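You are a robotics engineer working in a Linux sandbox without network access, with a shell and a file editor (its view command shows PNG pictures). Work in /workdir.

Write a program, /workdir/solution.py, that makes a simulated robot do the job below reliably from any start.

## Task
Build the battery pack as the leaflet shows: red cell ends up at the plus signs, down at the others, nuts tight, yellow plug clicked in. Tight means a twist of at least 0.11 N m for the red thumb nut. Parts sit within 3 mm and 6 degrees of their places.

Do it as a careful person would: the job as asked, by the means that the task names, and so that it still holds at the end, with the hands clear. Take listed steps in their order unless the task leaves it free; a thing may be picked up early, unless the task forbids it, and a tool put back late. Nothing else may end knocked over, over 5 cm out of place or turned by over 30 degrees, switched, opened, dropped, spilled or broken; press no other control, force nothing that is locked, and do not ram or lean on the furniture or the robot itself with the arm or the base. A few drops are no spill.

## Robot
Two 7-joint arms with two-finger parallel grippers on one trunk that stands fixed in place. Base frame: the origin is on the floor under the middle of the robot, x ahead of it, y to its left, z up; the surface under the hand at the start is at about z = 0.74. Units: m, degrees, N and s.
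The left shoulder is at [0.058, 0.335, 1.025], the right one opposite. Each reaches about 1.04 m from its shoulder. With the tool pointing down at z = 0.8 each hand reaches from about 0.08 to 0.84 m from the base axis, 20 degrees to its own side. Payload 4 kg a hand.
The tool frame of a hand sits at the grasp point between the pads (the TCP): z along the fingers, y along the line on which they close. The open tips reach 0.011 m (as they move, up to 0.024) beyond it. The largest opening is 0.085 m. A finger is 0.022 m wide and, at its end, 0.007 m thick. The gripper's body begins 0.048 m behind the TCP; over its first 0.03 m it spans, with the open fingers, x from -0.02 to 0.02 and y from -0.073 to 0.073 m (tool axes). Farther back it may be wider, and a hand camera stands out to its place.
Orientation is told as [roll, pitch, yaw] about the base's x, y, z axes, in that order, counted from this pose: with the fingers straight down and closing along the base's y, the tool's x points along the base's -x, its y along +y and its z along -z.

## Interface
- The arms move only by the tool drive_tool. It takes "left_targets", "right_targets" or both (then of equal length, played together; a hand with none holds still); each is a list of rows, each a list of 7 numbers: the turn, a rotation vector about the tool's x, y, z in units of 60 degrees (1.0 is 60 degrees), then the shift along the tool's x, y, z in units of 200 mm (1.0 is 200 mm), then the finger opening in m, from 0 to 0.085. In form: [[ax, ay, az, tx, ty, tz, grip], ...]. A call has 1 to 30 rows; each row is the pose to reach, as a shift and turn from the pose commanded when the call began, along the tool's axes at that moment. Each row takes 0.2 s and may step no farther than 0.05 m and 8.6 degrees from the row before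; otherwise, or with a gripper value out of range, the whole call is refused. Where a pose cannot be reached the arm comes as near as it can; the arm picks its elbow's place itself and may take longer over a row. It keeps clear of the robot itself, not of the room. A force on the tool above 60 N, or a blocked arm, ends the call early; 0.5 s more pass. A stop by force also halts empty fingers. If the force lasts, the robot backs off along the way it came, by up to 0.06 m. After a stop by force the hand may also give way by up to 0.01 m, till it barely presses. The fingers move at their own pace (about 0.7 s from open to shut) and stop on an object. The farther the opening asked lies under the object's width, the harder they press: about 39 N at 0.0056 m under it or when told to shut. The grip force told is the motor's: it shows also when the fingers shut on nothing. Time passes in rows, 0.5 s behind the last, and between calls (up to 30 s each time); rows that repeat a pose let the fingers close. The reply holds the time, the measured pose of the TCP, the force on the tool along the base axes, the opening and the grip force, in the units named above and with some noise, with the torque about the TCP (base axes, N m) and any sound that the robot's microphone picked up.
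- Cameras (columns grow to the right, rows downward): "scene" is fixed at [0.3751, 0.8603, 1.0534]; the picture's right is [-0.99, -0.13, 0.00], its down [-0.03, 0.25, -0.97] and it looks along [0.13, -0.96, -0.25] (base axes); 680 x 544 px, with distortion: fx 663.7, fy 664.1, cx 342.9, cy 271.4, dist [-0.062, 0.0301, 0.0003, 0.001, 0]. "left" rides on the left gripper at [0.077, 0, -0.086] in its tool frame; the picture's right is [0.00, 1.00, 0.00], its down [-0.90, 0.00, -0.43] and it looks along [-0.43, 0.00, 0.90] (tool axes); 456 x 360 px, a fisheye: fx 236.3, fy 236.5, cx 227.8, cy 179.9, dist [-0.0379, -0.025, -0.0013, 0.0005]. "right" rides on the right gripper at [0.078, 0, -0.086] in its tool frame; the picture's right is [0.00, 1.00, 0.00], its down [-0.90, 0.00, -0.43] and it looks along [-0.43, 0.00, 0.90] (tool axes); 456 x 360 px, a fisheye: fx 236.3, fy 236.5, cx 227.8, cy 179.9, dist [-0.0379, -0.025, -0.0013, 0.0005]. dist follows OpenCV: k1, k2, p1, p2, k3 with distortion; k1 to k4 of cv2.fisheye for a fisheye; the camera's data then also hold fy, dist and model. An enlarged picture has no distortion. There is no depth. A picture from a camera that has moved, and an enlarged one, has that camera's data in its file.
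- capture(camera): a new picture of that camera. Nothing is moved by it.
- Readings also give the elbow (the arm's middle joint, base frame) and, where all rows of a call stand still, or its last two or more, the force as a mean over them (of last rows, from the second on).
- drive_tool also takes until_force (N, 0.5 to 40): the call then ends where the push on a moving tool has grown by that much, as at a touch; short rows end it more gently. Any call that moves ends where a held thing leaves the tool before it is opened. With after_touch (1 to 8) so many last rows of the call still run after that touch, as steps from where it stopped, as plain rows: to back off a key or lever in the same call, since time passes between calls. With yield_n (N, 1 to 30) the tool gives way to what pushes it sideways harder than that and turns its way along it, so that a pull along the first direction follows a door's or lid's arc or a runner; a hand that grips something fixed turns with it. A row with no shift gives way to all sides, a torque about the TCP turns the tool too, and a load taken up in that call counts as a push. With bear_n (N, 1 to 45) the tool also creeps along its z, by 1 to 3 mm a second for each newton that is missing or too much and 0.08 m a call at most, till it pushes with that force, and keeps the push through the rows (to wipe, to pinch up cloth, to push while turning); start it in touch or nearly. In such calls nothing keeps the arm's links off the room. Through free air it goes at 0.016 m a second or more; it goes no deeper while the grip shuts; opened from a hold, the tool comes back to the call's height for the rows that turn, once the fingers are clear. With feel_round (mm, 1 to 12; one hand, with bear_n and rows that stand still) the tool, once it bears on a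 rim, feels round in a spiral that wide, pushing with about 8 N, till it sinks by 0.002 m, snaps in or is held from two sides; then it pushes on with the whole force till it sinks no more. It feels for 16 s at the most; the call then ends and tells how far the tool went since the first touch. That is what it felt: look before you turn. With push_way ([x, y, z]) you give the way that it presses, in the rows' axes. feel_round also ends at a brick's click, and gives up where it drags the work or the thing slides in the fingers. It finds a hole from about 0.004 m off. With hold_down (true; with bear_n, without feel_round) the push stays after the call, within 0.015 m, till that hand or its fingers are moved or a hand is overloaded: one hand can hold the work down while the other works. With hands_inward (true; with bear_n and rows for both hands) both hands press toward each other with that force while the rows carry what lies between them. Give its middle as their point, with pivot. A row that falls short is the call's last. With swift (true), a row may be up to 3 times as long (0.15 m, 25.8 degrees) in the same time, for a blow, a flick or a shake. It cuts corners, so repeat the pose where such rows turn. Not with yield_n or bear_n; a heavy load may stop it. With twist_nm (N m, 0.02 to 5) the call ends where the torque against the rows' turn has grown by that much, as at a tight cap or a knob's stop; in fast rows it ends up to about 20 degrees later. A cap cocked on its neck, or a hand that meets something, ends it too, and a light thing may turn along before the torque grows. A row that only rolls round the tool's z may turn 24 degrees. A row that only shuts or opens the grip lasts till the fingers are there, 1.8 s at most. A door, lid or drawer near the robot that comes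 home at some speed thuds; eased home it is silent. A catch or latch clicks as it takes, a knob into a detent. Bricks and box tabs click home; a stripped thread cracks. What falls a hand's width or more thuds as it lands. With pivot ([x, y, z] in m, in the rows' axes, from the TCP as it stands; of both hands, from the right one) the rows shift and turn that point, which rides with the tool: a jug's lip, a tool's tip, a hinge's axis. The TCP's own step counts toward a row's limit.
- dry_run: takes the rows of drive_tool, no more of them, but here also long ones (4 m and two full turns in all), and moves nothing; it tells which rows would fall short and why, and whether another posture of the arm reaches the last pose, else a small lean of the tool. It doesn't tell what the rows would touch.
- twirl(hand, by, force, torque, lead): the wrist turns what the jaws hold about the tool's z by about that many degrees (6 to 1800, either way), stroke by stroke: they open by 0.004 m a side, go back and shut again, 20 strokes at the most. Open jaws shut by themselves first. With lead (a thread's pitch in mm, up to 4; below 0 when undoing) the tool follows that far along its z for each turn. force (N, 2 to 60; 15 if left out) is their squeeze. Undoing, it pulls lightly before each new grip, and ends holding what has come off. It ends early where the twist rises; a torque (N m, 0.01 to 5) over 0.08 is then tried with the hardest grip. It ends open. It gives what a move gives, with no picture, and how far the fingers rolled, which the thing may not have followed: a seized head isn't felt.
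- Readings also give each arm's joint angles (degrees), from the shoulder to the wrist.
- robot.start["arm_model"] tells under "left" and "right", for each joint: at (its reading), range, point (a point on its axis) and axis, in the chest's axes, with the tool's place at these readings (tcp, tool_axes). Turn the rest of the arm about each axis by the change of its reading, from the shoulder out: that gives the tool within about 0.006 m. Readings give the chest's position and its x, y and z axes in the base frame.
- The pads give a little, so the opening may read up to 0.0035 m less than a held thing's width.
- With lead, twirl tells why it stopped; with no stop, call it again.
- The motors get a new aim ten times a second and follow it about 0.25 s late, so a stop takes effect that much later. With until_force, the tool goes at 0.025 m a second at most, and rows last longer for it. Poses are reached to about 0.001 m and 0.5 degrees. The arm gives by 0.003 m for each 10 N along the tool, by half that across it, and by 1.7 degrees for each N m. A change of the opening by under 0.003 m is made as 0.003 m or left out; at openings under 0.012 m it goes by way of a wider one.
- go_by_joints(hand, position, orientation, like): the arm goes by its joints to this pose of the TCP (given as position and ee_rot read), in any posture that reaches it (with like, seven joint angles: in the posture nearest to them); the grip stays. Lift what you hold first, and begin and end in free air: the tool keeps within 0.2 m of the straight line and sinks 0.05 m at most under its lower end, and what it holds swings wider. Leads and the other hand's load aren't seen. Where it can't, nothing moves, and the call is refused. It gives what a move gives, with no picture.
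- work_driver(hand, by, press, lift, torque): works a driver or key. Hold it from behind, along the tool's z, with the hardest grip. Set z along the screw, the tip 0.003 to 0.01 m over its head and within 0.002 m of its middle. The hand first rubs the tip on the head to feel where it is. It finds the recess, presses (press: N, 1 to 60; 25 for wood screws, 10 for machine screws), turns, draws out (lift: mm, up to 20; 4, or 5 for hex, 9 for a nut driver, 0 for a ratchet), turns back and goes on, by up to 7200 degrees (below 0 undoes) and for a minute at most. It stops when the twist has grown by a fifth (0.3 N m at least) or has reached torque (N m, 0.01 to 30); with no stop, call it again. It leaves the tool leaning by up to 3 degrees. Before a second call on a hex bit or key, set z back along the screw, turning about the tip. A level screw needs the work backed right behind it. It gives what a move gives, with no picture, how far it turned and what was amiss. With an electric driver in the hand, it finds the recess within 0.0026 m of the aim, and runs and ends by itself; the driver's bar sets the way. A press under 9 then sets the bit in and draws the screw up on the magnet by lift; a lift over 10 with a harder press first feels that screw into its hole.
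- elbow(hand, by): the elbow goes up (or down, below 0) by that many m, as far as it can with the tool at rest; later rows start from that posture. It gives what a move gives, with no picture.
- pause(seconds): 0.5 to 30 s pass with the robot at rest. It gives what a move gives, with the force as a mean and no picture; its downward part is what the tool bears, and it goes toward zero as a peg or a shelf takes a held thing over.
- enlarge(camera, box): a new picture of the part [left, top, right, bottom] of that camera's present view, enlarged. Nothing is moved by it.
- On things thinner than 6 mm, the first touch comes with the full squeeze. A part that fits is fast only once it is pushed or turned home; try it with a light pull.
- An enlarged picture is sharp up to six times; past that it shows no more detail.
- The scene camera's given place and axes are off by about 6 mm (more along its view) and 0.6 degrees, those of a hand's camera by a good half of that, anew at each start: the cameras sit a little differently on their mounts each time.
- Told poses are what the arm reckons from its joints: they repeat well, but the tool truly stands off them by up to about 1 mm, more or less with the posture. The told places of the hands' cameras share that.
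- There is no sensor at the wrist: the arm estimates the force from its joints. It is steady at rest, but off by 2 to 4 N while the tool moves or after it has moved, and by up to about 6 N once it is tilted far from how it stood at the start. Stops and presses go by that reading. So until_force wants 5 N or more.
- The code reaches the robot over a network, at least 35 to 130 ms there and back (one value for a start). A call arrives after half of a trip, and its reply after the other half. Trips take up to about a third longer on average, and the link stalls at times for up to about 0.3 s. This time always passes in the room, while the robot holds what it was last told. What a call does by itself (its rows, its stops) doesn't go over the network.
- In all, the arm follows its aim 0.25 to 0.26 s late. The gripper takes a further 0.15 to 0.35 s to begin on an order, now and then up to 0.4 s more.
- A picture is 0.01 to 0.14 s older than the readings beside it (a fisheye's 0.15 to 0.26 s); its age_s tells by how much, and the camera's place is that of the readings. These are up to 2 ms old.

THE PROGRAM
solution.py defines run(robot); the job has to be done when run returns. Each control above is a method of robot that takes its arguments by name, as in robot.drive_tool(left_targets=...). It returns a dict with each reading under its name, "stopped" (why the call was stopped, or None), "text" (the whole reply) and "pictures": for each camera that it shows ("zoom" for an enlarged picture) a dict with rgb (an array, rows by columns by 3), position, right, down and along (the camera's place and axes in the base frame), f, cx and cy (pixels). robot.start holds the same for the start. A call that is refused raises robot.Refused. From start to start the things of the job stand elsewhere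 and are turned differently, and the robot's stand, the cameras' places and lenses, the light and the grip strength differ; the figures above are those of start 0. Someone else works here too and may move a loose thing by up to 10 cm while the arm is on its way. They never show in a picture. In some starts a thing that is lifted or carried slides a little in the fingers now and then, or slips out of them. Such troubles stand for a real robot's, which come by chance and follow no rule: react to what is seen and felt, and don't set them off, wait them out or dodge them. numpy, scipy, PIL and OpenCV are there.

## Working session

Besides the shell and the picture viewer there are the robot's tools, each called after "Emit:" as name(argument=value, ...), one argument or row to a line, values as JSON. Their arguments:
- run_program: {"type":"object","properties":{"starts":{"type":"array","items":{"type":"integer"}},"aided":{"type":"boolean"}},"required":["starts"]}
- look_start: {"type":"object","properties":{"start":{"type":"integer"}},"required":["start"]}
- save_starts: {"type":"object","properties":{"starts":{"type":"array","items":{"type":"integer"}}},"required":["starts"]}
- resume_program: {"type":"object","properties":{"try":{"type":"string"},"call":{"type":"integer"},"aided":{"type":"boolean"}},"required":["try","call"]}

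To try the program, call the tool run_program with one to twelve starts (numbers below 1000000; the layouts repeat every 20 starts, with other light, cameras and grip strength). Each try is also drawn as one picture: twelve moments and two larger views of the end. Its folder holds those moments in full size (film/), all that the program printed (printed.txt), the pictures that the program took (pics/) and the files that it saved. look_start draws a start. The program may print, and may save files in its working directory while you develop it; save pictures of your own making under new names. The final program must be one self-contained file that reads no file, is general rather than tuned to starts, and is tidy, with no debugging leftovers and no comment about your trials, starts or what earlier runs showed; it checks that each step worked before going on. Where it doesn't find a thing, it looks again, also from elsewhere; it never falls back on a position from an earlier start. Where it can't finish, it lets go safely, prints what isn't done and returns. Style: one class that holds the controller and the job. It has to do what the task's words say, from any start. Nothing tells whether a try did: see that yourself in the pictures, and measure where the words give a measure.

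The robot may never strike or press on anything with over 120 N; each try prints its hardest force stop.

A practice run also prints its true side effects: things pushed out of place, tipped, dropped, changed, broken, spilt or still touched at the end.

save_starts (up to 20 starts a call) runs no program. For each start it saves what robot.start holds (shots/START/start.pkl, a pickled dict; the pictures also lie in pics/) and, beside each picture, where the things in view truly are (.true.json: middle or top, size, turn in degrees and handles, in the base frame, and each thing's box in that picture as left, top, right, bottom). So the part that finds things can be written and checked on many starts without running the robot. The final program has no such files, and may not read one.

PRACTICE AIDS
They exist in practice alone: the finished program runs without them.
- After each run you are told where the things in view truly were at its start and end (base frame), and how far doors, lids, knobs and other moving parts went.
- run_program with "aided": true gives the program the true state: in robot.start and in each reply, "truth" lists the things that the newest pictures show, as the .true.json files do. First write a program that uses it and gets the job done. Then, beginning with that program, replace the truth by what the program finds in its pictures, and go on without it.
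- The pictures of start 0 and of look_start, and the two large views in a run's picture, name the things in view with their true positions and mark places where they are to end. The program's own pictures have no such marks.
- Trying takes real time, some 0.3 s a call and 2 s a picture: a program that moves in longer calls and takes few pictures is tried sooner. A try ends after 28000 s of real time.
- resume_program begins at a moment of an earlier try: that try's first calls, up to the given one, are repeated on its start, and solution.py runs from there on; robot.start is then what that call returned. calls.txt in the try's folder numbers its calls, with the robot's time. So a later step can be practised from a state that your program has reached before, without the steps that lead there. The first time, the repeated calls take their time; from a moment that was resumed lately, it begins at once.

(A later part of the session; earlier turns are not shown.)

```bash
cd /workdir && sed -n 1,480p dev/p2_job.py
```

```text
class PackBuilder:
    """Drives the two arms and builds the pack. A step that doesn't work raises RuntimeError."""

    def __init__(self, robot):
        self.robot, self.readings = robot, robot.start
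        self.opening = dict.fromkeys(SIDES, WIDEST)
        self.aim = {hand: self.tool(hand) for hand in SIDES}
        self.held = dict.fromkeys(SIDES)
        self.cameras = {hand: SimpleNamespace(lens=robot.start["pictures"][hand], correction=np.eye(4), gains=1,
                                              mount=inverse(self.tool(hand)) @ told_pose(robot.start["pictures"][hand]))
                        for hand in SIDES}
        self.holder = pose((0.55, 0, BENCH_HEIGHT), turn(-90 * Z))
        self.leaflet = np.zeros((0, 3))
        self.pack = HOLDER_POINTS
        self.plus, self.fitted, self.bumps, self.misses = [], [], [], []
        self.spilled, self.wound = set(), set(SIDES)
        self.located = self.over_seat = self.entered = self.snapped = False
        self.variation = 0

    # Moving the arms.

    def call(self, control, **arguments):
        reply = getattr(self.robot, control)(**arguments)
        self.readings = {**self.readings, **reply}
        self.snapped |= any(row.startswith("heard") and ("snap" in row or "click" in row)
                            for row in reply["text"].splitlines())
        return reply

    def tool(self, hand):
        axes = Rotation.from_euler("xyz", self.readings[hand + "_ee_rot"], degrees=True).as_matrix()
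        return pose(self.readings[hand + "_position"], axes @ DOWN)

    def height(self, frame):
        return (frame[2, 3] - self.holder[2, 3]) / MM

    def drive(self, hand, path, pressing=False, **options):
        """Runs the tool through the poses and tells whether it was stopped at a touch.

        Rows count from the commanded pose, which is reckoned along as the aim. The readings correct
        that reckoning in free air, but not while the tool may be pressing on something.
        """
        for first in range(0, len(path), 30):
            targets = path[first:first + 30]
            steps = [inverse(self.aim[hand]) @ target for target in targets]
            rows = [np.r_[rotation_of(step[:3, :3]) / 60, step[:3, 3] / 0.2, self.opening[hand] * MM].tolist()
                    for step in steps]
            reply = self.call("drive_tool", **{hand + "_targets": rows}, **options)
            stopped, limited, tool = reply["stopped"], "out of reach" in reply["text"], self.tool(hand)
            distance, angle = gap(targets[-1], tool)
            trust = 1 if stopped or limited else 0 if pressing else 1 if distance > 1.5 or angle > 0.9 else 0.25
            self.aim[hand] = between(targets[-1], tool, trust)
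            if stopped and "held thing" in stopped:
                self.call("pause", seconds=0.5)
            fell_short = limited and (distance > 10 or angle > 5)
            if fell_short or self.readings[hand + "_joint angles"][5] < 0:
                self.wound.add(hand)
            self.check_hold(hand)
            if fell_short:
                raise RuntimeError(f"the {hand} arm is at its limit")
            if stopped and not options:
                raise RuntimeError(f"the {hand} arm was {stopped}")
            if stopped:
                return True
        return False

    def move(self, hand, target, step=25, rest=0, **options):
        return self.drive(hand, line(self.aim[hand], target, step) + [target] * rest, **options)

    def bear(self, hand, force, rows=15, **options):
        """Pushes straight down. The push stays on afterwards."""
        self.drive(hand, [self.aim[hand]] * rows, bear_n=force, push_way=(-self.aim[hand][2, :3]).tolist(), **options)
        self.aim[hand] = raised(self.tool(hand), -GIVE * self.readings[hand + "_contact_force"][2])

    def lift(self, hand, millimetres, rest=0):
        """Goes straight up from where the tool is, however hard it was pressing."""
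        tool = self.tool(hand)
        target = within_reach(hand, raised(tool, millimetres), FULL_REACH)
        self.drive(hand, [tool] + line(tool, target, 10) + [target] * rest)
        if gap(self.tool(hand), target)[0] > 4:
            self.move(hand, target, rest=rest)

    def settle(self, hand, target):
        for allowed in (0.8, 0.8, 2):
            self.move(hand, target, rest=1)
            distance, angle = gap(self.tool(hand), target)
            if distance < allowed and angle < allowed / 2:
                return
        raise RuntimeError(f"the {hand} hand doesn't reach its place")

    def route(self, hand, target, level):
        """A path to a target on which hand and part cross the bench at a level or above it.

        Large moves and turns are made well in front of the leaflet, and in the lane if a part is held.
        """
        def aloft(tool):
            low = (apply(tool, bulk)[:, 2].min() - self.holder[2, 3]) / MM
            return within_reach(hand, raised(tool, max(level - low, 0)), FULL_REACH)

        def withdrawn(tool):
            across = (inverse(self.holder) @ tool)[1, 3]
            depth = across - PARTS[held.kind].lane * MM if held else max(across, tool[0, 3] - 0.56, 0)
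            return pose(tool[:3, 3] - depth * self.holder[:3, 1], tool[:3, :3])

        held, here, bulk = self.held[hand], self.aim[hand], hand_corners(self.opening[hand])
        step = 22 if held else 40
        if held:
            bulk = np.vstack([bulk, apply(inverse(held.grasp), block(*PARTS[held.kind].extent))])
        if gap(here, self.aim[OTHER[hand]])[0] < 95:
            here = here @ placed(z=-60)
        roll = SIDES[hand] * self.readings[hand + "_joint angles"][6]
        winding = (twist_and_swing(target, middle_twist(hand, target))[0]
                   - twist_and_swing(here, middle_twist(hand, here) - roll)[0])
        out, back = [aloft(here)], [aloft(target)]
        if abs(winding) > 20 or np.linalg.norm((target - here)[:2, 3]) > 70 * MM:
            out, back = out + [withdrawn(out[0])], [withdrawn(back[0])] + back
        stops, points = out + back, [self.aim[hand], here, out[0]]
        for start, end in zip(stops, stops[1:]):
            points += map(aloft, line(start, end, step, winding if start is out[-1] else 0, 7.4))
        legs = [(start, end) for start, end in zip(points, points[1:] + [target]) if max(gap(start, end)) > 0.1]
        return [tool for start, end in legs for tool in line(start, end, step + 6)]

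    def travel(self, hand, target):
        """Goes over everything on the bench. A part is carried gently, and no higher than it has to be."""
        def free(tool):
            return min(clearance(fixtures, tool, held.width),
                       distances(fixtures, tool @ inverse(held.grasp), PARTS[held.kind].extent).min()) > 7

        held, start, fixtures = self.held[hand], self.aim[hand], self.fixtures()
        for level in LEVELS if held else LEVELS[-1:]:
            path = self.route(hand, target, level)
            if held and all(free(tool) for tool, following in zip([start] + path, path)
                            if np.linalg.norm((following - start)[:2, 3]) > MM):
                break
        self.drive(hand, path + [target] * 3)

    def park(self, hand):
        place = PARKING * [1, SIDES[hand], 1]
        if np.linalg.norm(self.tool(hand)[:3, 3] - place) > 20 * MM:
            self.travel(hand, pose(place, tool_axes(PARKED_TWIST * SIDES[hand])))

    def unwind(self):
        """Parks each arm whose joints may be wound up, and gives it a posture that leaves them room."""
        while self.wound:
            hand = min(self.wound)
            self.attempt(self.park, hand)
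            self.wound.remove(hand)
            with suppress(self.robot.Refused):
                self.call("go_by_joints", hand=hand, position=(PARKING * [1, SIDES[hand], 1]).tolist(),
                          orientation=[0, 0, PARKED_TWIST * SIDES[hand]], like=PARKED_JOINTS)
                self.aim[hand] = self.tool(hand)

    def make_room_for(self, hand):
        self.park(OTHER[hand])

    def set_fingers(self, hand, opening):
        self.opening[hand] = opening
        self.drive(hand, [self.aim[hand]], pressing=True)

    def take_hold(self, kind, choice):
        hand = choice.hand
        self.set_fingers(hand, 0)
        if not -4 < self.readings[hand + "_opening"] / MM - choice.width < max(2.5, choice.width / 9):
            self.misses.append(choice.grasp)
            self.set_fingers(hand, choice.width + PLAY)
            self.move(hand, self.aim[hand] @ placed(z=-40))
            raise RuntimeError(f"the {hand} hand missed the {kind}")
        self.held[hand] = SimpleNamespace(kind=kind, width=choice.width, grasp=choice.grasp, chances=1)

    def check_hold(self, hand):
        held = self.held[hand]
        if held and self.readings[hand + "_opening"] / MM < held.width - 6:
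            self.held[hand] = None
            self.spilled.add(held.kind)
            raise RuntimeError(f"the {held.kind} slipped out of the {hand} hand")

    def let_go(self, hand):
        width, self.held[hand] = self.held[hand].width, None
        self.set_fingers(hand, width + PLAY)

    def held_part(self, hand):
        return self.tool(hand) @ inverse(self.held[hand].grasp)

    # Choosing poses.

    def fixtures(self):
        return np.vstack([apply(self.holder, self.pack), apply(self.holder, WALL_POINTS), self.leaflet, *self.bumps])

    def strain(self, hand, tool, opening, obstacles):
        """How awkward a tool pose is; infinite where it is out of reach or the hand would hit something."""
        reach = stretch(hand, tool)
        if not LEAST_REACH < reach <= FULL_REACH or wrist_bend(hand, tool) > 108:
            return np.inf
        room = clearance(obstacles, tool, opening)
        middle = middle_twist(hand, tool)
        twist = twist_and_swing(tool, middle)[0]
        return (np.inf if room < -1 else 4 * max(6 - room, 0) + max(reach - EASY_REACH, 0) / MM
                + 0.1 * max(abs(twist - middle) - 100, 0) + 2 * max(abs(twist - middle) - 150, 0))

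    def best_grasp(self, hand, options, part, obstacles, later=None):
        """The easiest of the grasps of a part, or None. later(grasp, width) is the cost of what follows.

        A grasp that has missed is less welcome.
        """
        best, least = None, np.inf
        for grasp, width, cost in sorted(options, key=lambda option: option[2]):
            if cost < least:
                cost += self.strain(hand, part @ grasp, width + PLAY, obstacles)
                cost += 40 * sum(max(gap(grasp, miss)) < 5 for miss in self.misses)
            if cost < least and later:
                cost += later(grasp, width)
            if cost < least:
                best, least = SimpleNamespace(hand=hand, grasp=grasp, width=width, cost=cost), cost
        return best

    def placing(self, hand, kind, seat, grasp, width):
        """The cost of setting a part on its seat with a grasp, and the easier way round to do it."""
        options, fixtures = [], self.fixtures()
        for yaw in (0, 180):
            option = turned_about(seat, seat[:3, 3], yaw * Z)
            tools = [raised(self.holder @ option @ grasp, above) for above in (0, PARTS[kind].stroke + 4)]
            options.append((sum(self.strain(hand, tool, width + PLAY, fixtures) for tool in tools), option))
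        return min(options, key=lambda option: option[0])

    def vantage(self, hand, point, twist, height, slant=STEEP):
        """A free tool pose, as near the twist as can be, whose camera looks down on a point."""
        best, fixtures = (np.inf, None), self.fixtures()
        for shift, extra in product((0, 60 * Y, -60 * Y, -70 * X, 120 * Y, -120 * Y), (0, 45, -45, 90, -90, 180)):
            axes = tool_axes(twist + extra)
            eye = point + MM * (height * (Z + slant * axes[:, 0]) + shift)
            tool = within_reach(hand, pose(eye - axes @ self.cameras[hand].mount[:3, 3], axes), about=point)
            cost = 0.1 * (abs(extra) + np.linalg.norm(shift))
            if cost < best[0]:
                best = min(best, (cost + self.strain(hand, tool, WIDEST + 20, fixtures), tool), key=lambda o: o[0])
        if best[1] is None:
            raise RuntimeError(f"the {hand} camera can't be brought over its aim")
        return best[1]

    # Seeing.

    def view(self, hand, picture):
        camera = self.cameras[hand]
        smooth = cv2.GaussianBlur((picture["rgb"] * camera.gains).astype(np.float32), (0, 0), 0.7)
        view = {**picture, "pose": told_pose(picture) @ camera.correction, "smooth": smooth}
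        hands = [(self.tool(side), self.readings[side + "_opening"] / MM) for side in SIDES]
        return {**view, "fingers": finger_mask(view, hands)}

    def capture(self, hand):
        return self.view(hand, self.call("capture", camera=hand)["pictures"][hand])

    def zoom(self, hand, points, margin=10):
        """An enlarged picture of the points."""
        camera = self.cameras[hand]
        pixels = project({**camera.lens, "pose": self.tool(hand) @ camera.mount @ camera.correction}, points)
        size = np.array(camera.lens["rgb"].shape[1::-1])
        low, high = np.clip(pixels.min(0), 0, size), np.clip(pixels.max(0), 0, size)
        half = int(np.clip((high - low).max() / 2 + margin, 38, size.min() / 2))
        middle = np.clip((low + high) / 2, half, size - half).astype(int)
        box = np.r_[middle - half, middle + half].tolist()
        return self.view(hand, self.call("enlarge", camera=hand, box=box)["pictures"]["zoom"])

    def close_ups(self, hand, kind, part):
        """Enlarged pictures of a part: one, or one for each half of a long part."""
        (start, end), width, heights = PARTS[kind].extent
        spans = [(start, 0), (0, end)] if end - start > 100 else [(start, end)]
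        return [self.zoom(hand, apply(part, block(span, width, heights))) for span in spans]

    def plan_view(self, view, height, hidden_by=()):
        """A wide picture laid on a level over the bench, and where it shows that level."""
        level = raised(self.holder, height)
        pixels = project(view, apply(level, PLAN))
        seen = ((pixels[..., 1] > 1) & (pixels[..., 1] < FINGER_ROW)
                & (np.linalg.norm(pixels - [view["cx"], view["cy"]], axis=2) < IMAGE_RADIUS)).astype(np.uint8)
        eye = apply(inverse(level), view["pose"][:3, 3])
        for points in hidden_by:
            points = apply(inverse(level), points)
            points = points[points[:, 2] < 0.9 * eye[2]]
            shadow = eye + (points - eye) * (eye[2] / (eye[2] - points[:, 2:]))
            corners = np.round((shadow - PLAN[0, 0])[:, :2] / MM / PLAN_STEP).astype(np.int32)
            cv2.fillConvexPoly(seen, cv2.convexHull(corners), 0)
        return sample(view["smooth"], pixels), seen > 0

    def bench_view(self, view, height, hidden_by=None):
        """A plan view without the leaflet, and without the pack or the given pieces of it."""
        pieces = [self.pack[self.pack[:, 2] > 7 * MM]] if hidden_by is None else hidden_by
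        rgb, seen = self.plan_view(view, height, [self.leaflet] + [apply(self.holder, piece) for piece in pieces])
        return rgb, ~grown(~seen, 3)

    def spot(self, view, kind):
        """Rough poses of what may be loose parts of a kind in a wide picture.

        One that has fallen may lie on the pack, and show larger or smaller than usual.
        """
        spec, hidden_by, leeway = PARTS[kind], None, (1, 1)
        if kind in self.spilled and kind != "frame":
            hidden_by = [apply(seat, block(*spec.extent)) for name, seat in self.fitted if name == kind]
            hidden_by, leeway = hidden_by + [SOCKET_SHAPE[0][0]], (0.2, 3)
        rgb, seen = self.bench_view(view, spec.seen_at, hidden_by)
        if kind == "frame":
            place, score = match_frame(rgb, seen & WORK_AREA)
            return [self.holder @ place] if score > 0.1 else []
        guesses, red = [], (likeness(rgb, "red") > 0.5) & seen
        for points, own in blobs((likeness(rgb, spec.colour) > 0.5) & seen):
            area, middle, yaw = len(points) * PLAN_STEP ** 2, points.mean(0), long_way(points)
            if leeway[0] * spec.area[0] < area < leeway[1] * spec.area[1] and WORK_AREA[own].mean() > 0.4:
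                red_end = PLAN[red & grown(own, 9)][:, :2] / MM
                if kind == "cell" and len(red_end):
                    yaw = np.degrees(np.arctan2(*(red_end.mean(0) - middle)[::-1]))
                guesses.append(placed(*middle, spec.lies_at, yaw) @ placed(x=-spec.middle))
        return [self.holder @ guess for guess in sorted(guesses, key=lambda guess: np.linalg.norm(guess[:2, 3]))]

    def clutter(self, view, kind=None, part=None):
        """Points on the tops of the coloured things in a wide picture, apart from one part."""
        rgb, seen = self.bench_view(view, 11)
        found = [self.fixtures()]
        for colour, top in CLUTTER_HEIGHTS.items():
            for points, _ in blobs((likeness(rgb, colour) > 0.5) & seen):
                points = apply(self.holder, MM * np.c_[points, np.full(len(points), top)])
                if part is not None and (colour != "wood" or len(points) * PLAN_STEP ** 2 < 700):
                    points = points[beside(points, kind, part) > 6]
                found.append(points[::2])
        return np.vstack(found)

    def fit_loose(self, views, kind, guess, doubts=(0,), level=False):
        """The pose near a guess of a part that lies still, and the share of its outline that fits."""
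        spec = PARTS[kind]
        slack = LEVEL_SLACK if level else (6, 6, spec.rise, 3, 3, 3)
        ground = pose(apply(guess, spec.middle * MM * X), turn(heading(guess) * Z))
        starts = (ground @ placed(yaw=doubt) @ placed(x, y, 0, yaw) @ inverse(ground) @ guess
                  for (x, y, yaw), doubt in product(NUDGES, doubts))
        best = best_fit(views, spec.shape, starts, slack)
        for shift in spec.repeats:
            best = max(best, fit(views, spec.shape, best[0] @ placed(shift), slack), key=QUALITY)
        return best

    def fit_fallen(self, views, kind, guess):
        """Like fit_loose, for a part that may lie any way up and on top of other things.

        Each view gives a start. One outline doesn't tell which way a part leans, so either way is tried.
        """
        spec, best = PARTS[kind], (guess, 0)
        centre = apply(guess, spec.centre)
        for roll in (0, 90, -90, 180) if spec.long else ():
            lying = at_rest(kind, turned_about(guess, centre, roll * guess[:3, 0]), self.holder[2, 3])
            for across in range(-20, 21, 4):
                start = pose(across * MM * guess[:3, 1]) @ lying
                best = max(best, fit(views, spec.shape, start, LEVEL_SLACK, reaches=(9, 9, 6, 4, 3)), key=QUALITY)
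        if best[1] > FAIR_FIT:
            best = max(best, self.fit_loose(views, kind, best[0], level=True), key=QUALITY)
        if best[1] > SURE_FIT:
            return best
        sight = views[0]["pose"][:3, 3] - centre
        places = [centre + MM * (1.6 * np.array([x, y, 0]) + rise * sight / sight[2])
                  for (x, y, yaw), rise in product(NUDGES, (0, 25, 55)) if not yaw]
        for view, stance in product(views, (np.zeros(3), *spec.stances)):
            yaws = range(0, 360, 45) if kind in ("nut", "plug") else (0, 180)
            starts = (pose(place, guess[:3, :3] @ turn(yaw * Z) @ turn(stance)) @ pose(-spec.centre)
                      for place, yaw in product(places, yaws))
            start, _ = best_fit([view], spec.shape, starts, (6, 6, 10, 3, 3, 3), reaches=(30, 20, 12, 6, 4, 3))
            lean = np.degrees(np.cross(start[:3, :3] @ turn(-stance) @ Z, Z))
            for share in (0, 1, 2):
                result = fit(views, spec.shape, turned_about(start, apply(start, spec.centre), share * lean), [6] * 6)
                best = max(best, result, key=QUALITY)
        part, quality = best
        if spec.face is not None and abs(tilt(kind, part) - 90) > 45:
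            flipped = turned_about(part, apply(part, spec.centre), 180 * part[:3, 0])
            flipped, _ = fit(views, spec.shape, flipped, (6, 6, 6, 1, 1, 1))
            upright, inverted = sorted((part, flipped), key=lambda part: tilt(kind, part))
            part = upright if shows_face(views, kind, upright) else inverted
        lying = at_rest(kind, part, self.holder[2, 3])
        if abs(apply(lying, spec.centre) - apply(part, spec.centre))[2] < 3.5 * MM and gap(lying, part)[1] < 25:
            part, _ = fit(views, spec.shape, lying, LEVEL_SLACK)
        return part, quality

    def measure_held(self, hand):
        """Finds how the held part sits in the fingers; it may have slid or swung between them."""
        held, tool = self.held[hand], self.tool(hand)
        expected, pads = self.held_part(hand), apply(tool, 15 * MM * Z)
        starts = (raised(turned_about(expected, pads, swing * tool[:3, 1]), -slide)
                  for swing, slide in product((0, 12, -12, 30, -30), (0, 4, 8, -4, 13)))
        part, quality = best_fit(self.close_ups(hand, held.kind, expected), PARTS[held.kind].shape, starts,
                                 (3, 1, 3, 0.7, 5, 0.7), tool[:3, :3])
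        if quality < PARTS[held.kind].least_fit:
            raise RuntimeError(f"the {held.kind} can't be made out in the {hand} hand")
        held.grasp = inverse(part) @ tool
        return part

    # Getting to know the bench.

    def balance_colours(self, hand):
        """Makes the bench round the holder a plain grey, and returns the picture that this was judged by."""
        view = self.capture(hand)
        rgb, seen = self.plan_view(view, 0)
        near = (np.abs(PLAN[..., 0]) < 300 * MM) & (np.abs(PLAN[..., 1]) < 120 * MM)
        self.cameras[hand].gains *= BENCH_BRIGHTNESS / np.median(rgb[seen & near], axis=0)
        return self.view(hand, view)

    def find_holder(self):
        self.make_room_for("right")
        for x, y, lean in ((0.46, -0.03, 15), (0.52, -0.2, 20), (0.46, 0.14, 20), (0.38, -0.03, 0)):
            self.travel("right", pose((x, y, 1.03), tool_axes(0, -lean)))
            rgb, seen = self.plan_view(self.capture("right"), 12)
            place, score = match_holder(rgb, seen & (apply(self.holder, PLAN)[..., 0] < 0.84))
            if score > HOLDER_SCORE:
                self.holder = self.holder @ place
                return
        raise RuntimeError("the holder wasn't found")

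    def study_front(self):
        """Reads the signs and finds the leaflet. Tells for each pocket whether it has a plus sign."""
        for side, back, height in ((0, 55, 240), (50, 70, 270), (-50, 40, 220)):
            place = apply(self.holder, MM * np.array([side, -back, height]))
            self.travel("right", within_reach("right", pose(place, tool_axes(heading(self.holder) + 90, -27))))
            view = self.balance_colours("right")
            rgb, seen = self.plan_view(view, 12)
            place, score = match_holder(rgb, seen & (np.linalg.norm(PLAN, axis=2) < 180 * MM))
            if score < HOLDER_SCORE:
                continue
            self.holder = self.holder @ place
            leaflet = self.find_leaflet(view)
            face = self.zoom("right", apply(self.holder, block((-85, 85), (-18, -18), (5, 25))))
            signs = [project(face, apply(self.holder, block((x - 7, x + 7), (-18, -18), (5, 25), 1))) for x in POCKETS]
            plus = [likeness(sample(face["smooth"], sign[None]), "red").mean() > 0.08 for sign in signs]
            if leaflet is not None and sum(plus) == 3:
                self.leaflet = apply(leaflet, LEAFLET_POINTS)
                return plus
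        raise RuntimeError("the signs or the leaflet weren't made out")

    def find_leaflet(self, view):
        """The middle of the leaflet's foot, from its two large blue drawings, or None."""
        def patches(height):
            rgb, seen = self.plan_view(view, height)
            return [points.mean(0) for points, _ in blobs((likeness(rgb, "blue") > 0.5) & seen)
                    if len(points) * PLAN_STEP ** 2 > 1200]

        best, drawn = (330, None), (LEAFLET_DRAWINGS[1] - LEAFLET_DRAWINGS[0])[:2]
        for left, right in product(*map(patches, LEAFLET_DRAWINGS[:, 2])):
            yaw = np.degrees(np.arctan2(*(right - left)[::-1]) - np.arctan2(*drawn[::-1]))
            foot = placed(*(left + right) / 2, 0, yaw) @ placed(*-LEAFLET_DRAWINGS.mean(0)[:2])
            distance, angle = gap(foot, placed(y=LEAFLET_DISTANCE))
            oddness = distance + 6 * angle + 6 * abs(np.linalg.norm(right - left) - np.linalg.norm(drawn))
            if oddness < best[0]:
                best = oddness, self.holder @ foot
        return best[1]

    def contacts(self, view, leeway):
        """The contacts that are in plain sight: their places on the holder and their pixels.

        All show about equally far from where they are expected, and by leeway millimetres at most.
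        Those that are partly hidden help to tell which is which.
        """
        warmth, patches, matches = view["smooth"][..., 0] - view["smooth"][..., 2], [], []
        count, labels = cv2.connectedComponents((likeness(view["smooth"], "copper") > 0.5).astype(np.uint8))
        for patch in (labels == label for label in range(1, count) if np.sum(labels == label) > 100):
            rows, columns = np.nonzero(cv2.dilate(patch.astype(np.uint8), np.ones((7, 7))))
            weights = np.clip((warmth[rows, columns] / np.median(warmth[patch]) - 0.15) / 0.7, 0, 1)
            patches.append((np.average(np.c_[columns, rows], 0, weights), weights.sum()))
        for x, (pixel, size) in product(POCKETS, patches):
            rim = ring(x, CONTACT_HEIGHT, CONTACT_RADIUS)
            sight = (inverse(self.holder) @ view["pose"])[:3, 3] - rim.mean(0)
            expected = project(view, apply(self.holder, rim)).astype(np.float32)
            area = cv2.contourArea(expected)
            miss = (pixel - expected.mean(0)) * CONTACT_RADIUS / np.sqrt(area / np.pi)
            if size < 3 * area and np.linalg.norm(miss) < leeway:
                plain = 0.8 < size / area < 1 + leeway / 70 and sight[2] > 0.89 * np.linalg.norm(sight)
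                matches.append(SimpleNamespace(miss=miss, place=rim.mean(0), pixel=pixel, plain=plain))
        groups = ([match for match in matches if np.linalg.norm(match.miss - miss) < 8]
                  for miss in sorted((match.miss for match in matches), key=np.linalg.norm))
        return [(match.place, match.pixel) for match in max(groups, key=len, default=[]) if match.plain]

    def calibrate(self, hand):
        """Finds the camera's true place on the hand, and the holder's on the bench, from views all round it."""
        def errors(change):
            correction, place = pose(MM * change[:3], turn(change[3:6])), holder @ placed(*change[6:])
            misses = [(project({**view, "pose": told_pose(view) @ correction}, apply(place, point)) - pixel)
                      / view["f"] * 800 for view, point, pixel in sightings]
            return np.r_[np.ravel(misses), change[:3] / 4, change[3:6] / 0.4, (place[2, 3] - BENCH_HEIGHT) / MM / 2]

        self.make_room_for(hand)
```

```bash
cd /workdir && sed -n 481,980p dev/p2_job.py
```

```text
        holder, sightings, change = self.holder, [], np.zeros(10)
        camera = self.cameras[hand]
        for twist, along, across, height, lean in CALIBRATION_VIEWS:
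            point = apply(self.holder, MM * np.array([along, across, CONTACT_HEIGHT]))
            tool = self.vantage(hand, point, heading(self.holder) + 90 + twist * SIDES[hand], height)
            self.travel(hand, turned_about(tool, point, -lean * Y) if tool[2, 2] < -0.99 else tool)
            if not sightings:
                self.balance_colours(hand)
            leeway = 12 if change.any() else 28
            view = self.zoom(hand, apply(self.holder, block((-72, 72), (-8, 8), (10, 10))), leeway)
            sightings += [(view, point, pixel) for point, pixel in self.contacts(view, leeway)]
            if len(sightings) > 3:
                change = least_squares(errors, change, loss="soft_l1").x
                camera.correction = pose(MM * change[:3], turn(change[3:6]))
                self.holder = holder @ placed(*change[6:])
        if len(sightings) < 16 or np.median(np.abs(errors(change))) > 1.5:
            raise RuntimeError(f"the {hand} camera couldn't be calibrated")

    def locate(self, hand, features):
        """Measures anew where the holder is, by its studs or its socket. It can shift a little in its nest."""
        self.make_room_for(hand)
        for aside in (-38, -45, -55) if self.held[hand] else (0, -20, -35):
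            views = []
            for cloud, _, _ in features:
                top = apply(self.holder, [cloud[:, 0].mean(), aside * MM, max(cloud[:, 2].max(), 70 * MM)])
                self.travel(hand, self.vantage(hand, top, 90 * SIDES[hand], 170, slant=0))
                views.append(self.zoom(hand, apply(self.holder, cloud)))
            slack = (2, 2, 0.01, 0.01, 0.01, 1 if len(features) > 1 else 0.01)
            holder, quality = fit(views, features, self.holder, slack, reaches=(20, 12, 6, 4, 3))
            if quality > FAIR_FIT:
                self.holder, self.located = holder, True
                return
        raise RuntimeError("the holder couldn't be measured")

    # Fetching parts.

    def search(self, kind):
        """Looks round the bench and yields each loose part of a kind, with the things round it.

        After a fall it begins at the holder, where the part would be in the way.
        """
        tried = []
        for hand in sorted(SIDES, key=lambda hand: hand != PARTS[kind].side):
            for x, y in sorted(SURVEY_SPOTS[hand], key=lambda spot: kind in self.spilled and abs(spot[0])):
                point = apply(self.holder, MM * np.array([x + 45 * self.variation, y - 30 * abs(self.variation), 0]))
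                self.make_room_for(hand)
                self.travel(hand, self.vantage(hand, point, 90 * SIDES[hand], 370))
                for guess in self.spot(self.capture(hand), kind):
                    if all(gap(guess, other)[0] > 15 for other in tried):
                        tried.append(guess)
                        found = self.examine(hand, kind, guess)
                        if found:
                            yield found

    def examine(self, hand, kind, guess):
        """Measures a part from close above, if need be from two places. It may have been moved since it was spotted.

        A small one that has fallen is first looked at aslant, because a cell on end hardly shows from above.
        """
        def look(slant):
            twist = heading(guess) % 180 - 90 if slant == BROADSIDE else 90 * SIDES[hand] + 20 * self.variation
            self.travel(hand, self.vantage(hand, guess[:3, 3], twist, 290 if spec.long else 210, slant))
            return self.capture(hand)

        spec, quality = PARTS[kind], 0
        fallen, enough = kind in self.spilled and not spec.long, spec.least_fit + spec.proof
        self.opening[hand] = WIDEST
        for _ in range(2):
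            wide = look(ASLANT if fallen else STEEP)
            part = min(self.spot(wide, kind), key=lambda part: gap(part, guess)[0], default=None)
            if part is None or gap(part, guess)[0] > 130:
                return None
            moved, guess = gap(part, guess)[0] > 25, part
            if not moved:
                break
        corners = apply(guess, block(*spec.extent))
        if not fallen:
            views = [self.zoom(hand, corners)]
            part, quality = self.fit_loose(views, kind, guess, spec.doubts)
        if quality < max(GOOD_FIT, enough) or not shows_face(views, kind, part):
            views = [self.zoom(hand, corners, 35)]
            other = look(STEEP if fallen else BROADSIDE if spec.long else ASLANT)
            wide = other if fallen else wide
            part, quality = self.fit_fallen(views + [self.zoom(hand, corners, 45)], kind, guess)
        centre = apply(inverse(self.holder) @ part, spec.centre)
        if quality < enough or not 0 < centre[2] < 0.1 or np.linalg.norm(self.pack - centre, axis=1).min() < 4 * MM:
            return None
        return SimpleNamespace(kind=kind, part=levelled(kind, part), obstacles=self.clutter(wide, kind, part))

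    def pick(self, found, choice):
        """Takes a part up, after a last look from just above it unless the pack is in the way of that."""
        hand, kind, upright = choice.hand, found.kind, tilt(found.kind, found.part) <= SLIGHT_TILT
        self.make_room_for(hand)
        self.opening[hand] = choice.width + PLAY
        self.travel(hand, within_reach(hand, raised(found.part @ choice.grasp, 50), FULL_REACH))
        part, quality = self.fit_loose(self.close_ups(hand, kind, found.part), kind, found.part, level=not upright)
        if quality < PARTS[kind].least_fit or gap(part, found.part)[0] > 6:
            if beside(apply(self.holder, self.pack), kind, found.part).min() > 20:
                raise RuntimeError(f"the {kind} is no longer where it was")
            part = found.part
        self.close_on(kind, levelled(kind, part) if upright else part, choice)
        self.lift(hand, 25)

    def close_on(self, kind, part, choice):
        """Comes down over a part and grips it. What the fingers meet on the way is kept clear of from then on."""
        hand, target = choice.hand, part @ choice.grasp
        over = within_reach(hand, raised(target, 20), FULL_REACH + 2 * MM)
        if not self.move(hand, over, step=5, until_force=10):
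            self.settle(hand, over)
            self.move(hand, target, step=4, until_force=10)
        if gap(self.tool(hand), target)[0] > 3:
            outside, tip = self.opening[hand] / 2 + 4, fingertip(self.opening[hand])
            self.bumps.append(apply(self.tool(hand), block((-7, 7), (-outside, outside), (tip, tip))))
            raise RuntimeError(f"the {hand} hand met something on its way to the {kind}")
        self.take_hold(kind, choice)

    def fetch(self, hand, kind, later=None, stance=np.eye(4)):
        """Takes up a part in its grip for assembly, after righting it or moving it to a better spot if need be."""
        def direct(part, obstacles):
            grips = GRIPS[kind][:1] if tilt(kind, part) <= SLIGHT_TILT else []
            return self.best_grasp(hand, grasps(grips, stance), part, obstacles, later)

        for _ in range(5):
            self.unwind()
            for found in self.search(kind):
                choice = direct(found.part, found.obstacles)
                if choice:
                    return self.pick(found, choice)
                if self.relay(found, direct):
                    break
            else:
                break
        self.bumps = []
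        raise RuntimeError(f"no {kind} was found that can be picked up")

    def relay(self, found, direct):
        """Moves a part to a free spot in front of the holder, as far upright as it can be turned on the way."""
        def awry(hand, grasp, width):
            if needs_both_hands(kind, grasp):
                return 45 + self.strain(hand, self.offering(hand, kind, grasp) @ grasp, width, self.leaflet)
            return righted(kind, grasp, width)[0]

        def later(spot, obstacles):
            next_choice = direct(levelled(kind, spot), obstacles)
            return next_choice.cost if next_choice else np.inf

        kind, part = found.kind, found.part
        options = list(chain(pinches(kind, part), grasps(GRIPS[kind] if tilt(kind, part) <= SLIGHT_TILT else [])))
        choices = [self.best_grasp(hand, options, part, found.obstacles, partial(awry, hand)) for hand in SIDES]
        for first in sorted(filter(None, choices), key=lambda choice: choice.cost):
            last = self.second_grasp(kind, first) if needs_both_hands(kind, first.grasp) else first
            spot = self.free_spot(last.hand, kind, last, later, part) if last else None
            if spot is not None:
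                self.pick(found, first)
                self.held[first.hand].chances = 0
                if last is not first:
                    self.hand_over(self.offering(first.hand, kind, first.grasp), last)
                self.put_down(last.hand, spot)
                return True
        return False

    def offering(self, hand, kind, grasp):
        """Where a hand holds a long part out with its top towards the other hand."""
        spec, side = PARTS[kind], SIDES[hand]
        twist = 90 - 90 * side - np.degrees(np.arctan2(grasp[2, 1], -grasp[2, 0]))
        axes = turn(-50 * side * Y) @ tool_axes(twist) @ grasp[:3, :3].T
        return self.holder @ placed(0, spec.lane, 135) @ pose(axes=axes) @ pose(-spec.centre)

    def second_grasp(self, kind, first):
        """The grasp by which the other hand takes over a long part that is held out to it, or None."""
        def later(grasp, width):
            return righted(kind, grasp, width)[0] + 60 * (1 + (meeting @ grasp)[2, 2])

        meeting = self.offering(first.hand, kind, first.grasp)
        giver = np.vstack([block(*box, 6) for box in hand_boxes(first.width + PLAY)[:-2]])
        obstacles = np.vstack([self.fixtures(), apply(self.holder, LOOSE_THINGS), apply(meeting @ first.grasp, giver),
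                               apply(meeting, block(*PARTS[kind].extent, 6))])
        return self.best_grasp(OTHER[first.hand], grasps([TURNING_GRIP]), meeting, obstacles, later)

    def free_spot(self, hand, kind, hold, later=None, part=None):
        """Where in front of the holder a part can be put down with a hold, or None.

        later(spot, obstacles) is the cost of what follows if it is upright there, and part is where
        it lies now. If it isn't upright yet, the hand is left room to lean along the lane.
        """
        self.make_room_for(hand)
        self.travel(hand, self.vantage(hand, apply(self.holder, (0, LANE * MM, 0)), 0, 330))
        view = self.capture(hand)
        rgb, seen = self.bench_view(view, 5)
        unsafe = apply(raised(self.holder, 10), PLAN[::3, ::3][(~seen | (rgb.mean(2) < 70))[::3, ::3]])
        unsafe = unsafe if part is None else unsafe[beside(unsafe, kind, part) > 10]
        obstacles, rest = self.clutter(view, kind, part), righted(kind, hold.grasp, hold.width)[1]
        best, blocked, upright = (np.inf, None), np.vstack([obstacles, unsafe]), tilt(kind, rest) <= SLIGHT_TILT
        for x, y in sorted(FREE_SPOTS, key=lambda spot: np.hypot(*spot)):
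            for yaw in (0, 180, 90, 270) if upright else (0, 180):
                spot = self.holder @ placed(x, y, 0, yaw) @ rest
                if beside(blocked, kind, spot).min() > 20:
                    cost = self.strain(hand, spot @ hold.grasp, hold.width + PLAY, obstacles)
                    if later and upright and cost < best[0]:
                        cost += later(spot, obstacles)
                    if cost < best[0]:
                        best = cost, spot
            if best[0] < 12:
                break
        return best[1]

    def put_down(self, hand, spot):
        held = self.held[hand]
        self.travel(hand, within_reach(hand, raised(spot @ held.grasp, 25), FULL_REACH))
        self.move(hand, spot @ held.grasp, step=3, rest=1, pressing=True, until_force=12)
        self.let_go(hand)
        self.spilled.add(held.kind)
        self.lift(hand, 40)

    def set_aside(self, hand):
        held = self.held[hand]
        spot = self.free_spot(hand, held.kind, held)
        if spot is None:
            raise RuntimeError(f"there is no room to put the {held.kind} down")
        self.put_down(hand, spot)

    def fetch_upright(self, kind, seat):
        """The left hand picks a part up and offers it to the right, which takes the end that is to be on top."""
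        def later(grasp, width):
            return self.placing("right", kind, seat, grasp, width)[0]

        stance = REVERSED if seat[2, 0] < 0 else np.eye(4)
        options = list(grasps([TAKING_GRIPS[kind]], stance @ inverse(UPRIGHT)))
        obstacles, offers = np.vstack([self.fixtures(), apply(self.holder, LOOSE_THINGS)]), []
        for height in (65, 80, 100, 135):
            meeting = self.holder @ placed(0, LANE, height) @ pose(axes=turn(-45 * Y)) @ stance
            taking = self.best_grasp("right", options, meeting, obstacles, later)
            offers += [(taking.cost + 0.3 * height, meeting, taking)] if taking else []
        if not offers:
            raise RuntimeError(f"the {kind}'s place is out of reach")
        _, meeting, taking = min(offers, key=lambda offer: offer[0])
        if not self.held["left"]:
            self.fetch("left", kind, stance=stance)
        self.hand_over(meeting, taking)

    def hand_over(self, meeting, taking):
        """One hand holds a part out at the meeting place, and the other takes it."""
        taker, giver = taking.hand, OTHER[taking.hand]
        held = self.held[giver]
        self.park(taker)
        self.travel(giver, meeting @ held.grasp)
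        part = self.measure_held(giver)
        self.opening[taker] = taking.width + 18
        self.travel(taker, part @ taking.grasp @ placed(z=-70))
        self.move(taker, part @ taking.grasp @ placed(z=-35), rest=3)
        starts = (raised(part, rise) for rise in (0, 3, -3, -7))
        part, quality = best_fit(self.close_ups(taker, held.kind, part), PARTS[held.kind].shape, starts, [2] * 6)
        self.check_hold(giver)
        if quality < PARTS[held.kind].least_fit:
            raise RuntimeError(f"the {taker} hand doesn't see the offered {held.kind}")
        target = part @ taking.grasp
        self.settle(taker, target @ placed(z=-22))
        if self.move(taker, target, step=4, until_force=10):
            raise RuntimeError(f"the {taker} hand met something on its way to the offered {held.kind}")
        self.check_hold(giver)
        self.take_hold(held.kind, taking)
        self.held[taker].chances = held.chances
        self.let_go(giver)
        self.park(giver)

    # Assembling.

    def fitter(self, kind, seat):
        """The hand that sets a part. A nut is turned by the left hand where that reaches it well."""
        top = self.holder @ seat @ next(grasps(GRIPS["nut"]))[0]
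        by_left = kind == "nut" and stretch("left", top) < max(stretch("right", top), EASY_REACH)
        return "left" if by_left else "right"

    def line_up(self, hand, kind, seat):
        """Measures the held part in front of its seat, and brings it to just above the seat's rim."""
        held, spec = self.held[hand], PARTS[kind]
        if kind == "nut":
            goal = raised(self.holder @ seat, spec.thread)
            goal = turned_about(goal, goal[:3, 3], (120 * SIDES[hand] - twist_and_swing(goal @ held.grasp, 0)[0]) * Z)
            goal = within_reach(hand, goal @ held.grasp, FULL_REACH, goal[:3, 3]) @ inverse(held.grasp)
        else:
            goal = self.holder @ self.placing(hand, kind, seat, held.grasp, held.width)[1]
        hovering = raised(goal, spec.stroke + 14)
        in_lane, close_by = (pose(y * MM * self.holder[:3, 1]) @ hovering for y in (spec.lane, -42))
        self.make_room_for(hand)
        if kind not in TAKING_GRIPS:
            carried = raised(in_lane, LEVELS[0] - self.height(in_lane))
            self.travel(hand, within_reach(hand, carried @ held.grasp, FULL_REACH))
        self.travel(hand, within_reach(hand, in_lane @ held.grasp, FULL_REACH))
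        self.measure_held(hand)
        target = goal @ held.grasp
        if clearance(self.fixtures(), target, held.width + PLAY) < -4:
            raise RuntimeError(f"the {kind} sits askew in the {hand} hand")
        self.over_seat, self.located = True, False
        self.move(hand, close_by @ held.grasp, step=15)
        over = within_reach(hand, hovering @ held.grasp, FULL_REACH)
        path = line(self.aim[hand], over, 5) + line(over, raised(target, spec.dip + 9), 5)
        if self.drive(hand, path, until_force=12):
            raise RuntimeError(f"something is in the way of the {kind}")
        self.settle(hand, raised(target, spec.dip + 7))
        return goal

    def shortfall(self, hand, goal):
        """By how many millimetres the held part is above a goal, at its higher end."""
        corners = block(*PARTS[self.held[hand].kind].extent)
        return (apply(self.held_part(hand), corners) - apply(goal, corners))[:, 2].max() / MM

    def enter(self, hand, goal):
        """Dips the held part past the rim of its seat, too lightly to jam it, till it finds the way in.

        As a last resort the hand feels round with it, unless it is long enough to be cocked by that.
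        """
        held, spec = self.held[hand], PARTS[self.held[hand].kind]
        self.snapped = False
        for x, y in DIPS:
            high, low = (placed(x, y, spec.dip + above) @ goal @ held.grasp for above in (7, 0))
            self.drive(hand, [high] * 3 + line(high, low, 1.5) + [low] * 2, pressing=True)
            if self.shortfall(hand, goal) < spec.dip + spec.lag:
                return placed(x / 2, y / 2) @ goal
        if not spec.long:
            self.bear(hand, 10, rows=2, feel_round=3)
        if self.shortfall(hand, goal) > spec.dip + spec.lag:
            self.lift(hand, spec.stroke - spec.dip + 10)
            raise RuntimeError(f"the {held.kind} doesn't find its way into its seat")
        return pose(np.r_[self.held_part(hand)[:2, 3], goal[2, 3]], goal[:3, :3])

    def push_home(self, hand, goal):
        """Lowers the held part to its goal, and pushes where it sticks. The plug has to click."""
        held = self.held[hand]
        self.entered = True
        self.move(hand, raised(goal @ held.grasp, -3), step=3, pressing=True, until_force=10)
        for force in PARTS[held.kind].pushes:
            if self.shortfall(hand, goal) > 2.8 or (held.kind == "plug" and not self.snapped):
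                self.bear(hand, force)

    def tighten(self, hand):
        """Takes the nut anew by its middle if it has shifted in the fingers, and screws it down."""
        nut, tool = self.held_part(hand), self.tool(hand)
        centred = nut[:3, 3] + next(grasps(GRIPS["nut"]))[0][2, 3] * Z
        centred = within_reach(hand, pose(centred, tool_axes(twist_and_swing(tool, 0)[0])), FULL_REACH, nut[:3, 3])
        distance, angle = gap(tool, centred)
        if distance > 1.5 or angle > 2:
            self.let_go(hand)
            self.settle(hand, centred)
        self.held[hand] = None
        for _ in range(5):
            stopped = self.call("twirl", hand=hand, by=1800, lead=THREAD_PITCH, torque=TIGHTENING_TORQUE)["stopped"]
            tight = "torque asked for" in (stopped or "")
            if tight:
                break
        self.aim[hand] = self.tool(hand)
        self.set_fingers(hand, 30)
        if not tight:
            raise RuntimeError("the nut doesn't get tight")

    def find_at_seat(self, views, kind, seat):
        """The pose of a part in or over its seat, and whether it sits right; None if no such part shows.

        Sideways there is more leeway, because the holder can shift a little in its nest.
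        """
        spec, goal = PARTS[kind], self.holder @ seat
        starts = (raised(goal, above) for above in np.arange(0, spec.stroke + spec.thread + 3, 4))
        part, quality = best_fit(views, spec.shows, starts, (1, 1, 3, 1.5, 1.5, 2), reaches=(16, 8, 4, 3))
        if quality < (GOOD_FIT if kind in ("frame", "nut") else FAIR_FIT) or part[2, 3] < goal[2, 3] - 4 * MM:
            return None, False
        points = np.vstack([points for points, _, facing in spec.shows if facing is None or goal[2, :3] @ facing > 0])
        return part, np.all(np.abs(apply(part, points) - apply(goal, points)) < MM * np.array([5, 5, 3.2]))

    def look_over_seat(self, hand, kind, seat):
        """Like find_at_seat, with views from above and from the front."""
        views, above = [], apply(self.holder, [seat[0, 3], 0, max(seat[2, 3], 60 * MM)])
        self.make_room_for(hand)
        for twist, slant in ((90, STEEP), (0, 0.4)):
            self.travel(hand, self.vantage(hand, above, twist * SIDES[hand], 180, slant))
            views += self.close_ups(hand, kind, self.holder @ seat)
        return self.find_at_seat(views, kind, seat)

    def retake(self, hand, kind, seat):
        """Grips a part that was left at its seat, if there is one. Gives its goal if it is past the rim.

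        Otherwise it is lifted off. A part that has been pushed in is never pulled, lest the pack come along.
        """
        spec, (part, _) = PARTS[kind], self.look_over_seat(hand, kind, seat)
        if part is None:
            return None
        goal = raised(self.holder @ seat, spec.thread)
        rise = self.height(part) - self.height(goal)
        standing = pose(part[:3, 3], goal[:3, :3])
        grip, stance = (TAKING_GRIPS[kind], inverse(pose(axes=seat[:3, :3]))) if kind in TAKING_GRIPS else (
            GRIPS[kind][0], np.eye(4))
        choice = self.best_grasp(hand, grasps([grip], stance), standing, self.fixtures())
        if choice is None:
            raise RuntimeError(f"the {kind} can't be gripped where it is")
        self.opening[hand] = choice.width + PLAY
        self.travel(hand, within_reach(hand, raised(standing @ choice.grasp, 45), FULL_REACH))
        self.close_on(kind, standing, choice)
        if self.entered or rise < spec.dip + spec.lag:
            return raised(standing, -max(rise, 0))
        self.lift(hand, spec.stroke + 10)
        return None

    def install(self, kind, seat):
        """Brings a part to its seat, fastens it and looks whether it sits right."""
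        hand, goal = self.fitter(kind, seat), None
        if self.over_seat and not self.held[hand]:
            goal = self.retake(hand, kind, seat)
        if goal is None:
            self.over_seat = self.entered = False
            if not self.located:
                own_features = {"plug": SOCKET_SHAPE, "nut": [STUD_SHAPE[int(seat[0, 3] > 0)]]}
                self.locate(hand, own_features.get(kind, STUD_SHAPE))
            if not self.held[hand] and kind in TAKING_GRIPS:
                self.fetch_upright(kind, seat)
            elif not self.held[hand] and kind == "nut":
                self.fetch(hand, kind)
            elif not self.held[hand]:
                self.fetch(hand, kind, lambda grasp, width: self.placing(hand, kind, seat, grasp, width)[0])
            goal = self.enter(hand, self.line_up(hand, kind, seat))
        self.push_home(hand, goal)
        if kind == "nut":
            self.tighten(hand)
        else:
            self.let_go(hand)
        self.lift(hand, 45, rest=3)
        views = self.close_ups(hand, kind, self.holder @ seat)
        if not (self.find_at_seat(views, kind, seat)[1] or self.look_over_seat(hand, kind, seat)[1]):
            raise RuntimeError(f"the {kind} isn't seen in its seat")

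    def recover(self, giving_up=False):
        """After a mishap: a hold that has had its chances is given up, so that the part is taken anew."""
        if all(self.held.values()):
            self.let_go("left")
        for hand, held in self.held.items():
            if held and self.entered:
                self.let_go(hand)
        self.unwind()
        for hand, held in self.held.items():
            if held:
                held.chances -= 1
                if held.chances < 0 or giving_up:
                    self.over_seat = False
                    self.set_aside(hand)

    def attempt(self, action, *arguments):
        """Runs an action and tells whether it worked."""
        try:
            action(*arguments)
        except (RuntimeError, self.robot.Refused) as trouble:
            print(f"Trouble: {trouble}.")
            return False
        return True

    def complete(self, kind, seat):
        self.over_seat, self.entered, self.bumps, self.misses = False, False, [], []
        for variation in VARIATIONS:
            self.variation = variation
            if self.attempt(self.install, kind, seat):
                self.fitted.append((kind, seat))
                self.pack = np.vstack([self.pack, apply(seat, block(*PARTS[kind].extent, 6))])
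                return True
            self.attempt(self.recover)
        return False

    def prepare(self):
        """Finds the holder, reads its signs and calibrates the cameras."""
        self.unwind()
        self.find_holder()
        self.plus = self.study_front()
        self.calibrate("right")
        holder = self.holder
        self.calibrate("left")
        self.holder = holder
        self.locate("right", STUD_SHAPE)

    def steps(self):
        """The leaflet's steps: each part with its seat in the holder's frame."""
        red_up, red_down = placed(z=CONTACT_HEIGHT + 21) @ UPRIGHT, placed(z=CONTACT_HEIGHT + 21.8) @ UPRIGHT @ REVERSED
        return ([("cell", placed(x) @ red_up) for x, plus in zip(POCKETS, self.plus) if plus]
                + [("cell", placed(x) @ red_down) for x, plus in zip(POCKETS, self.plus) if not plus]
                + [("frame", placed(z=FRAME_SEAT))]
                + [("link", placed(x, 0, LINK_SEAT)) for x in POCKETS.reshape(3, 2).mean(1)]
                + [("cover", placed(z=COVER_SEAT))]
                + [("nut", placed(x, 0, NUT_SEAT)) for x in STUDS]
                + [("plug", placed(SOCKET, 0, SOCKET_TOP) @ UPRIGHT)])

    def build(self):
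        if self.attempt(self.prepare) or self.attempt(self.prepare):
            steps = self.steps()
            while steps and self.complete(*steps[0]):
                del steps[0]
            print("Not fitted: " + ", ".join(kind for kind, _ in steps) + "." if steps else "The pack is built.")
        else:
            print("Nothing is fitted: the holder couldn't be measured.")
        self.attempt(self.recover, True)
        for hand in SIDES:
            self.attempt(self.park, hand)


def run(robot):
    PackBuilder(robot).build()
```

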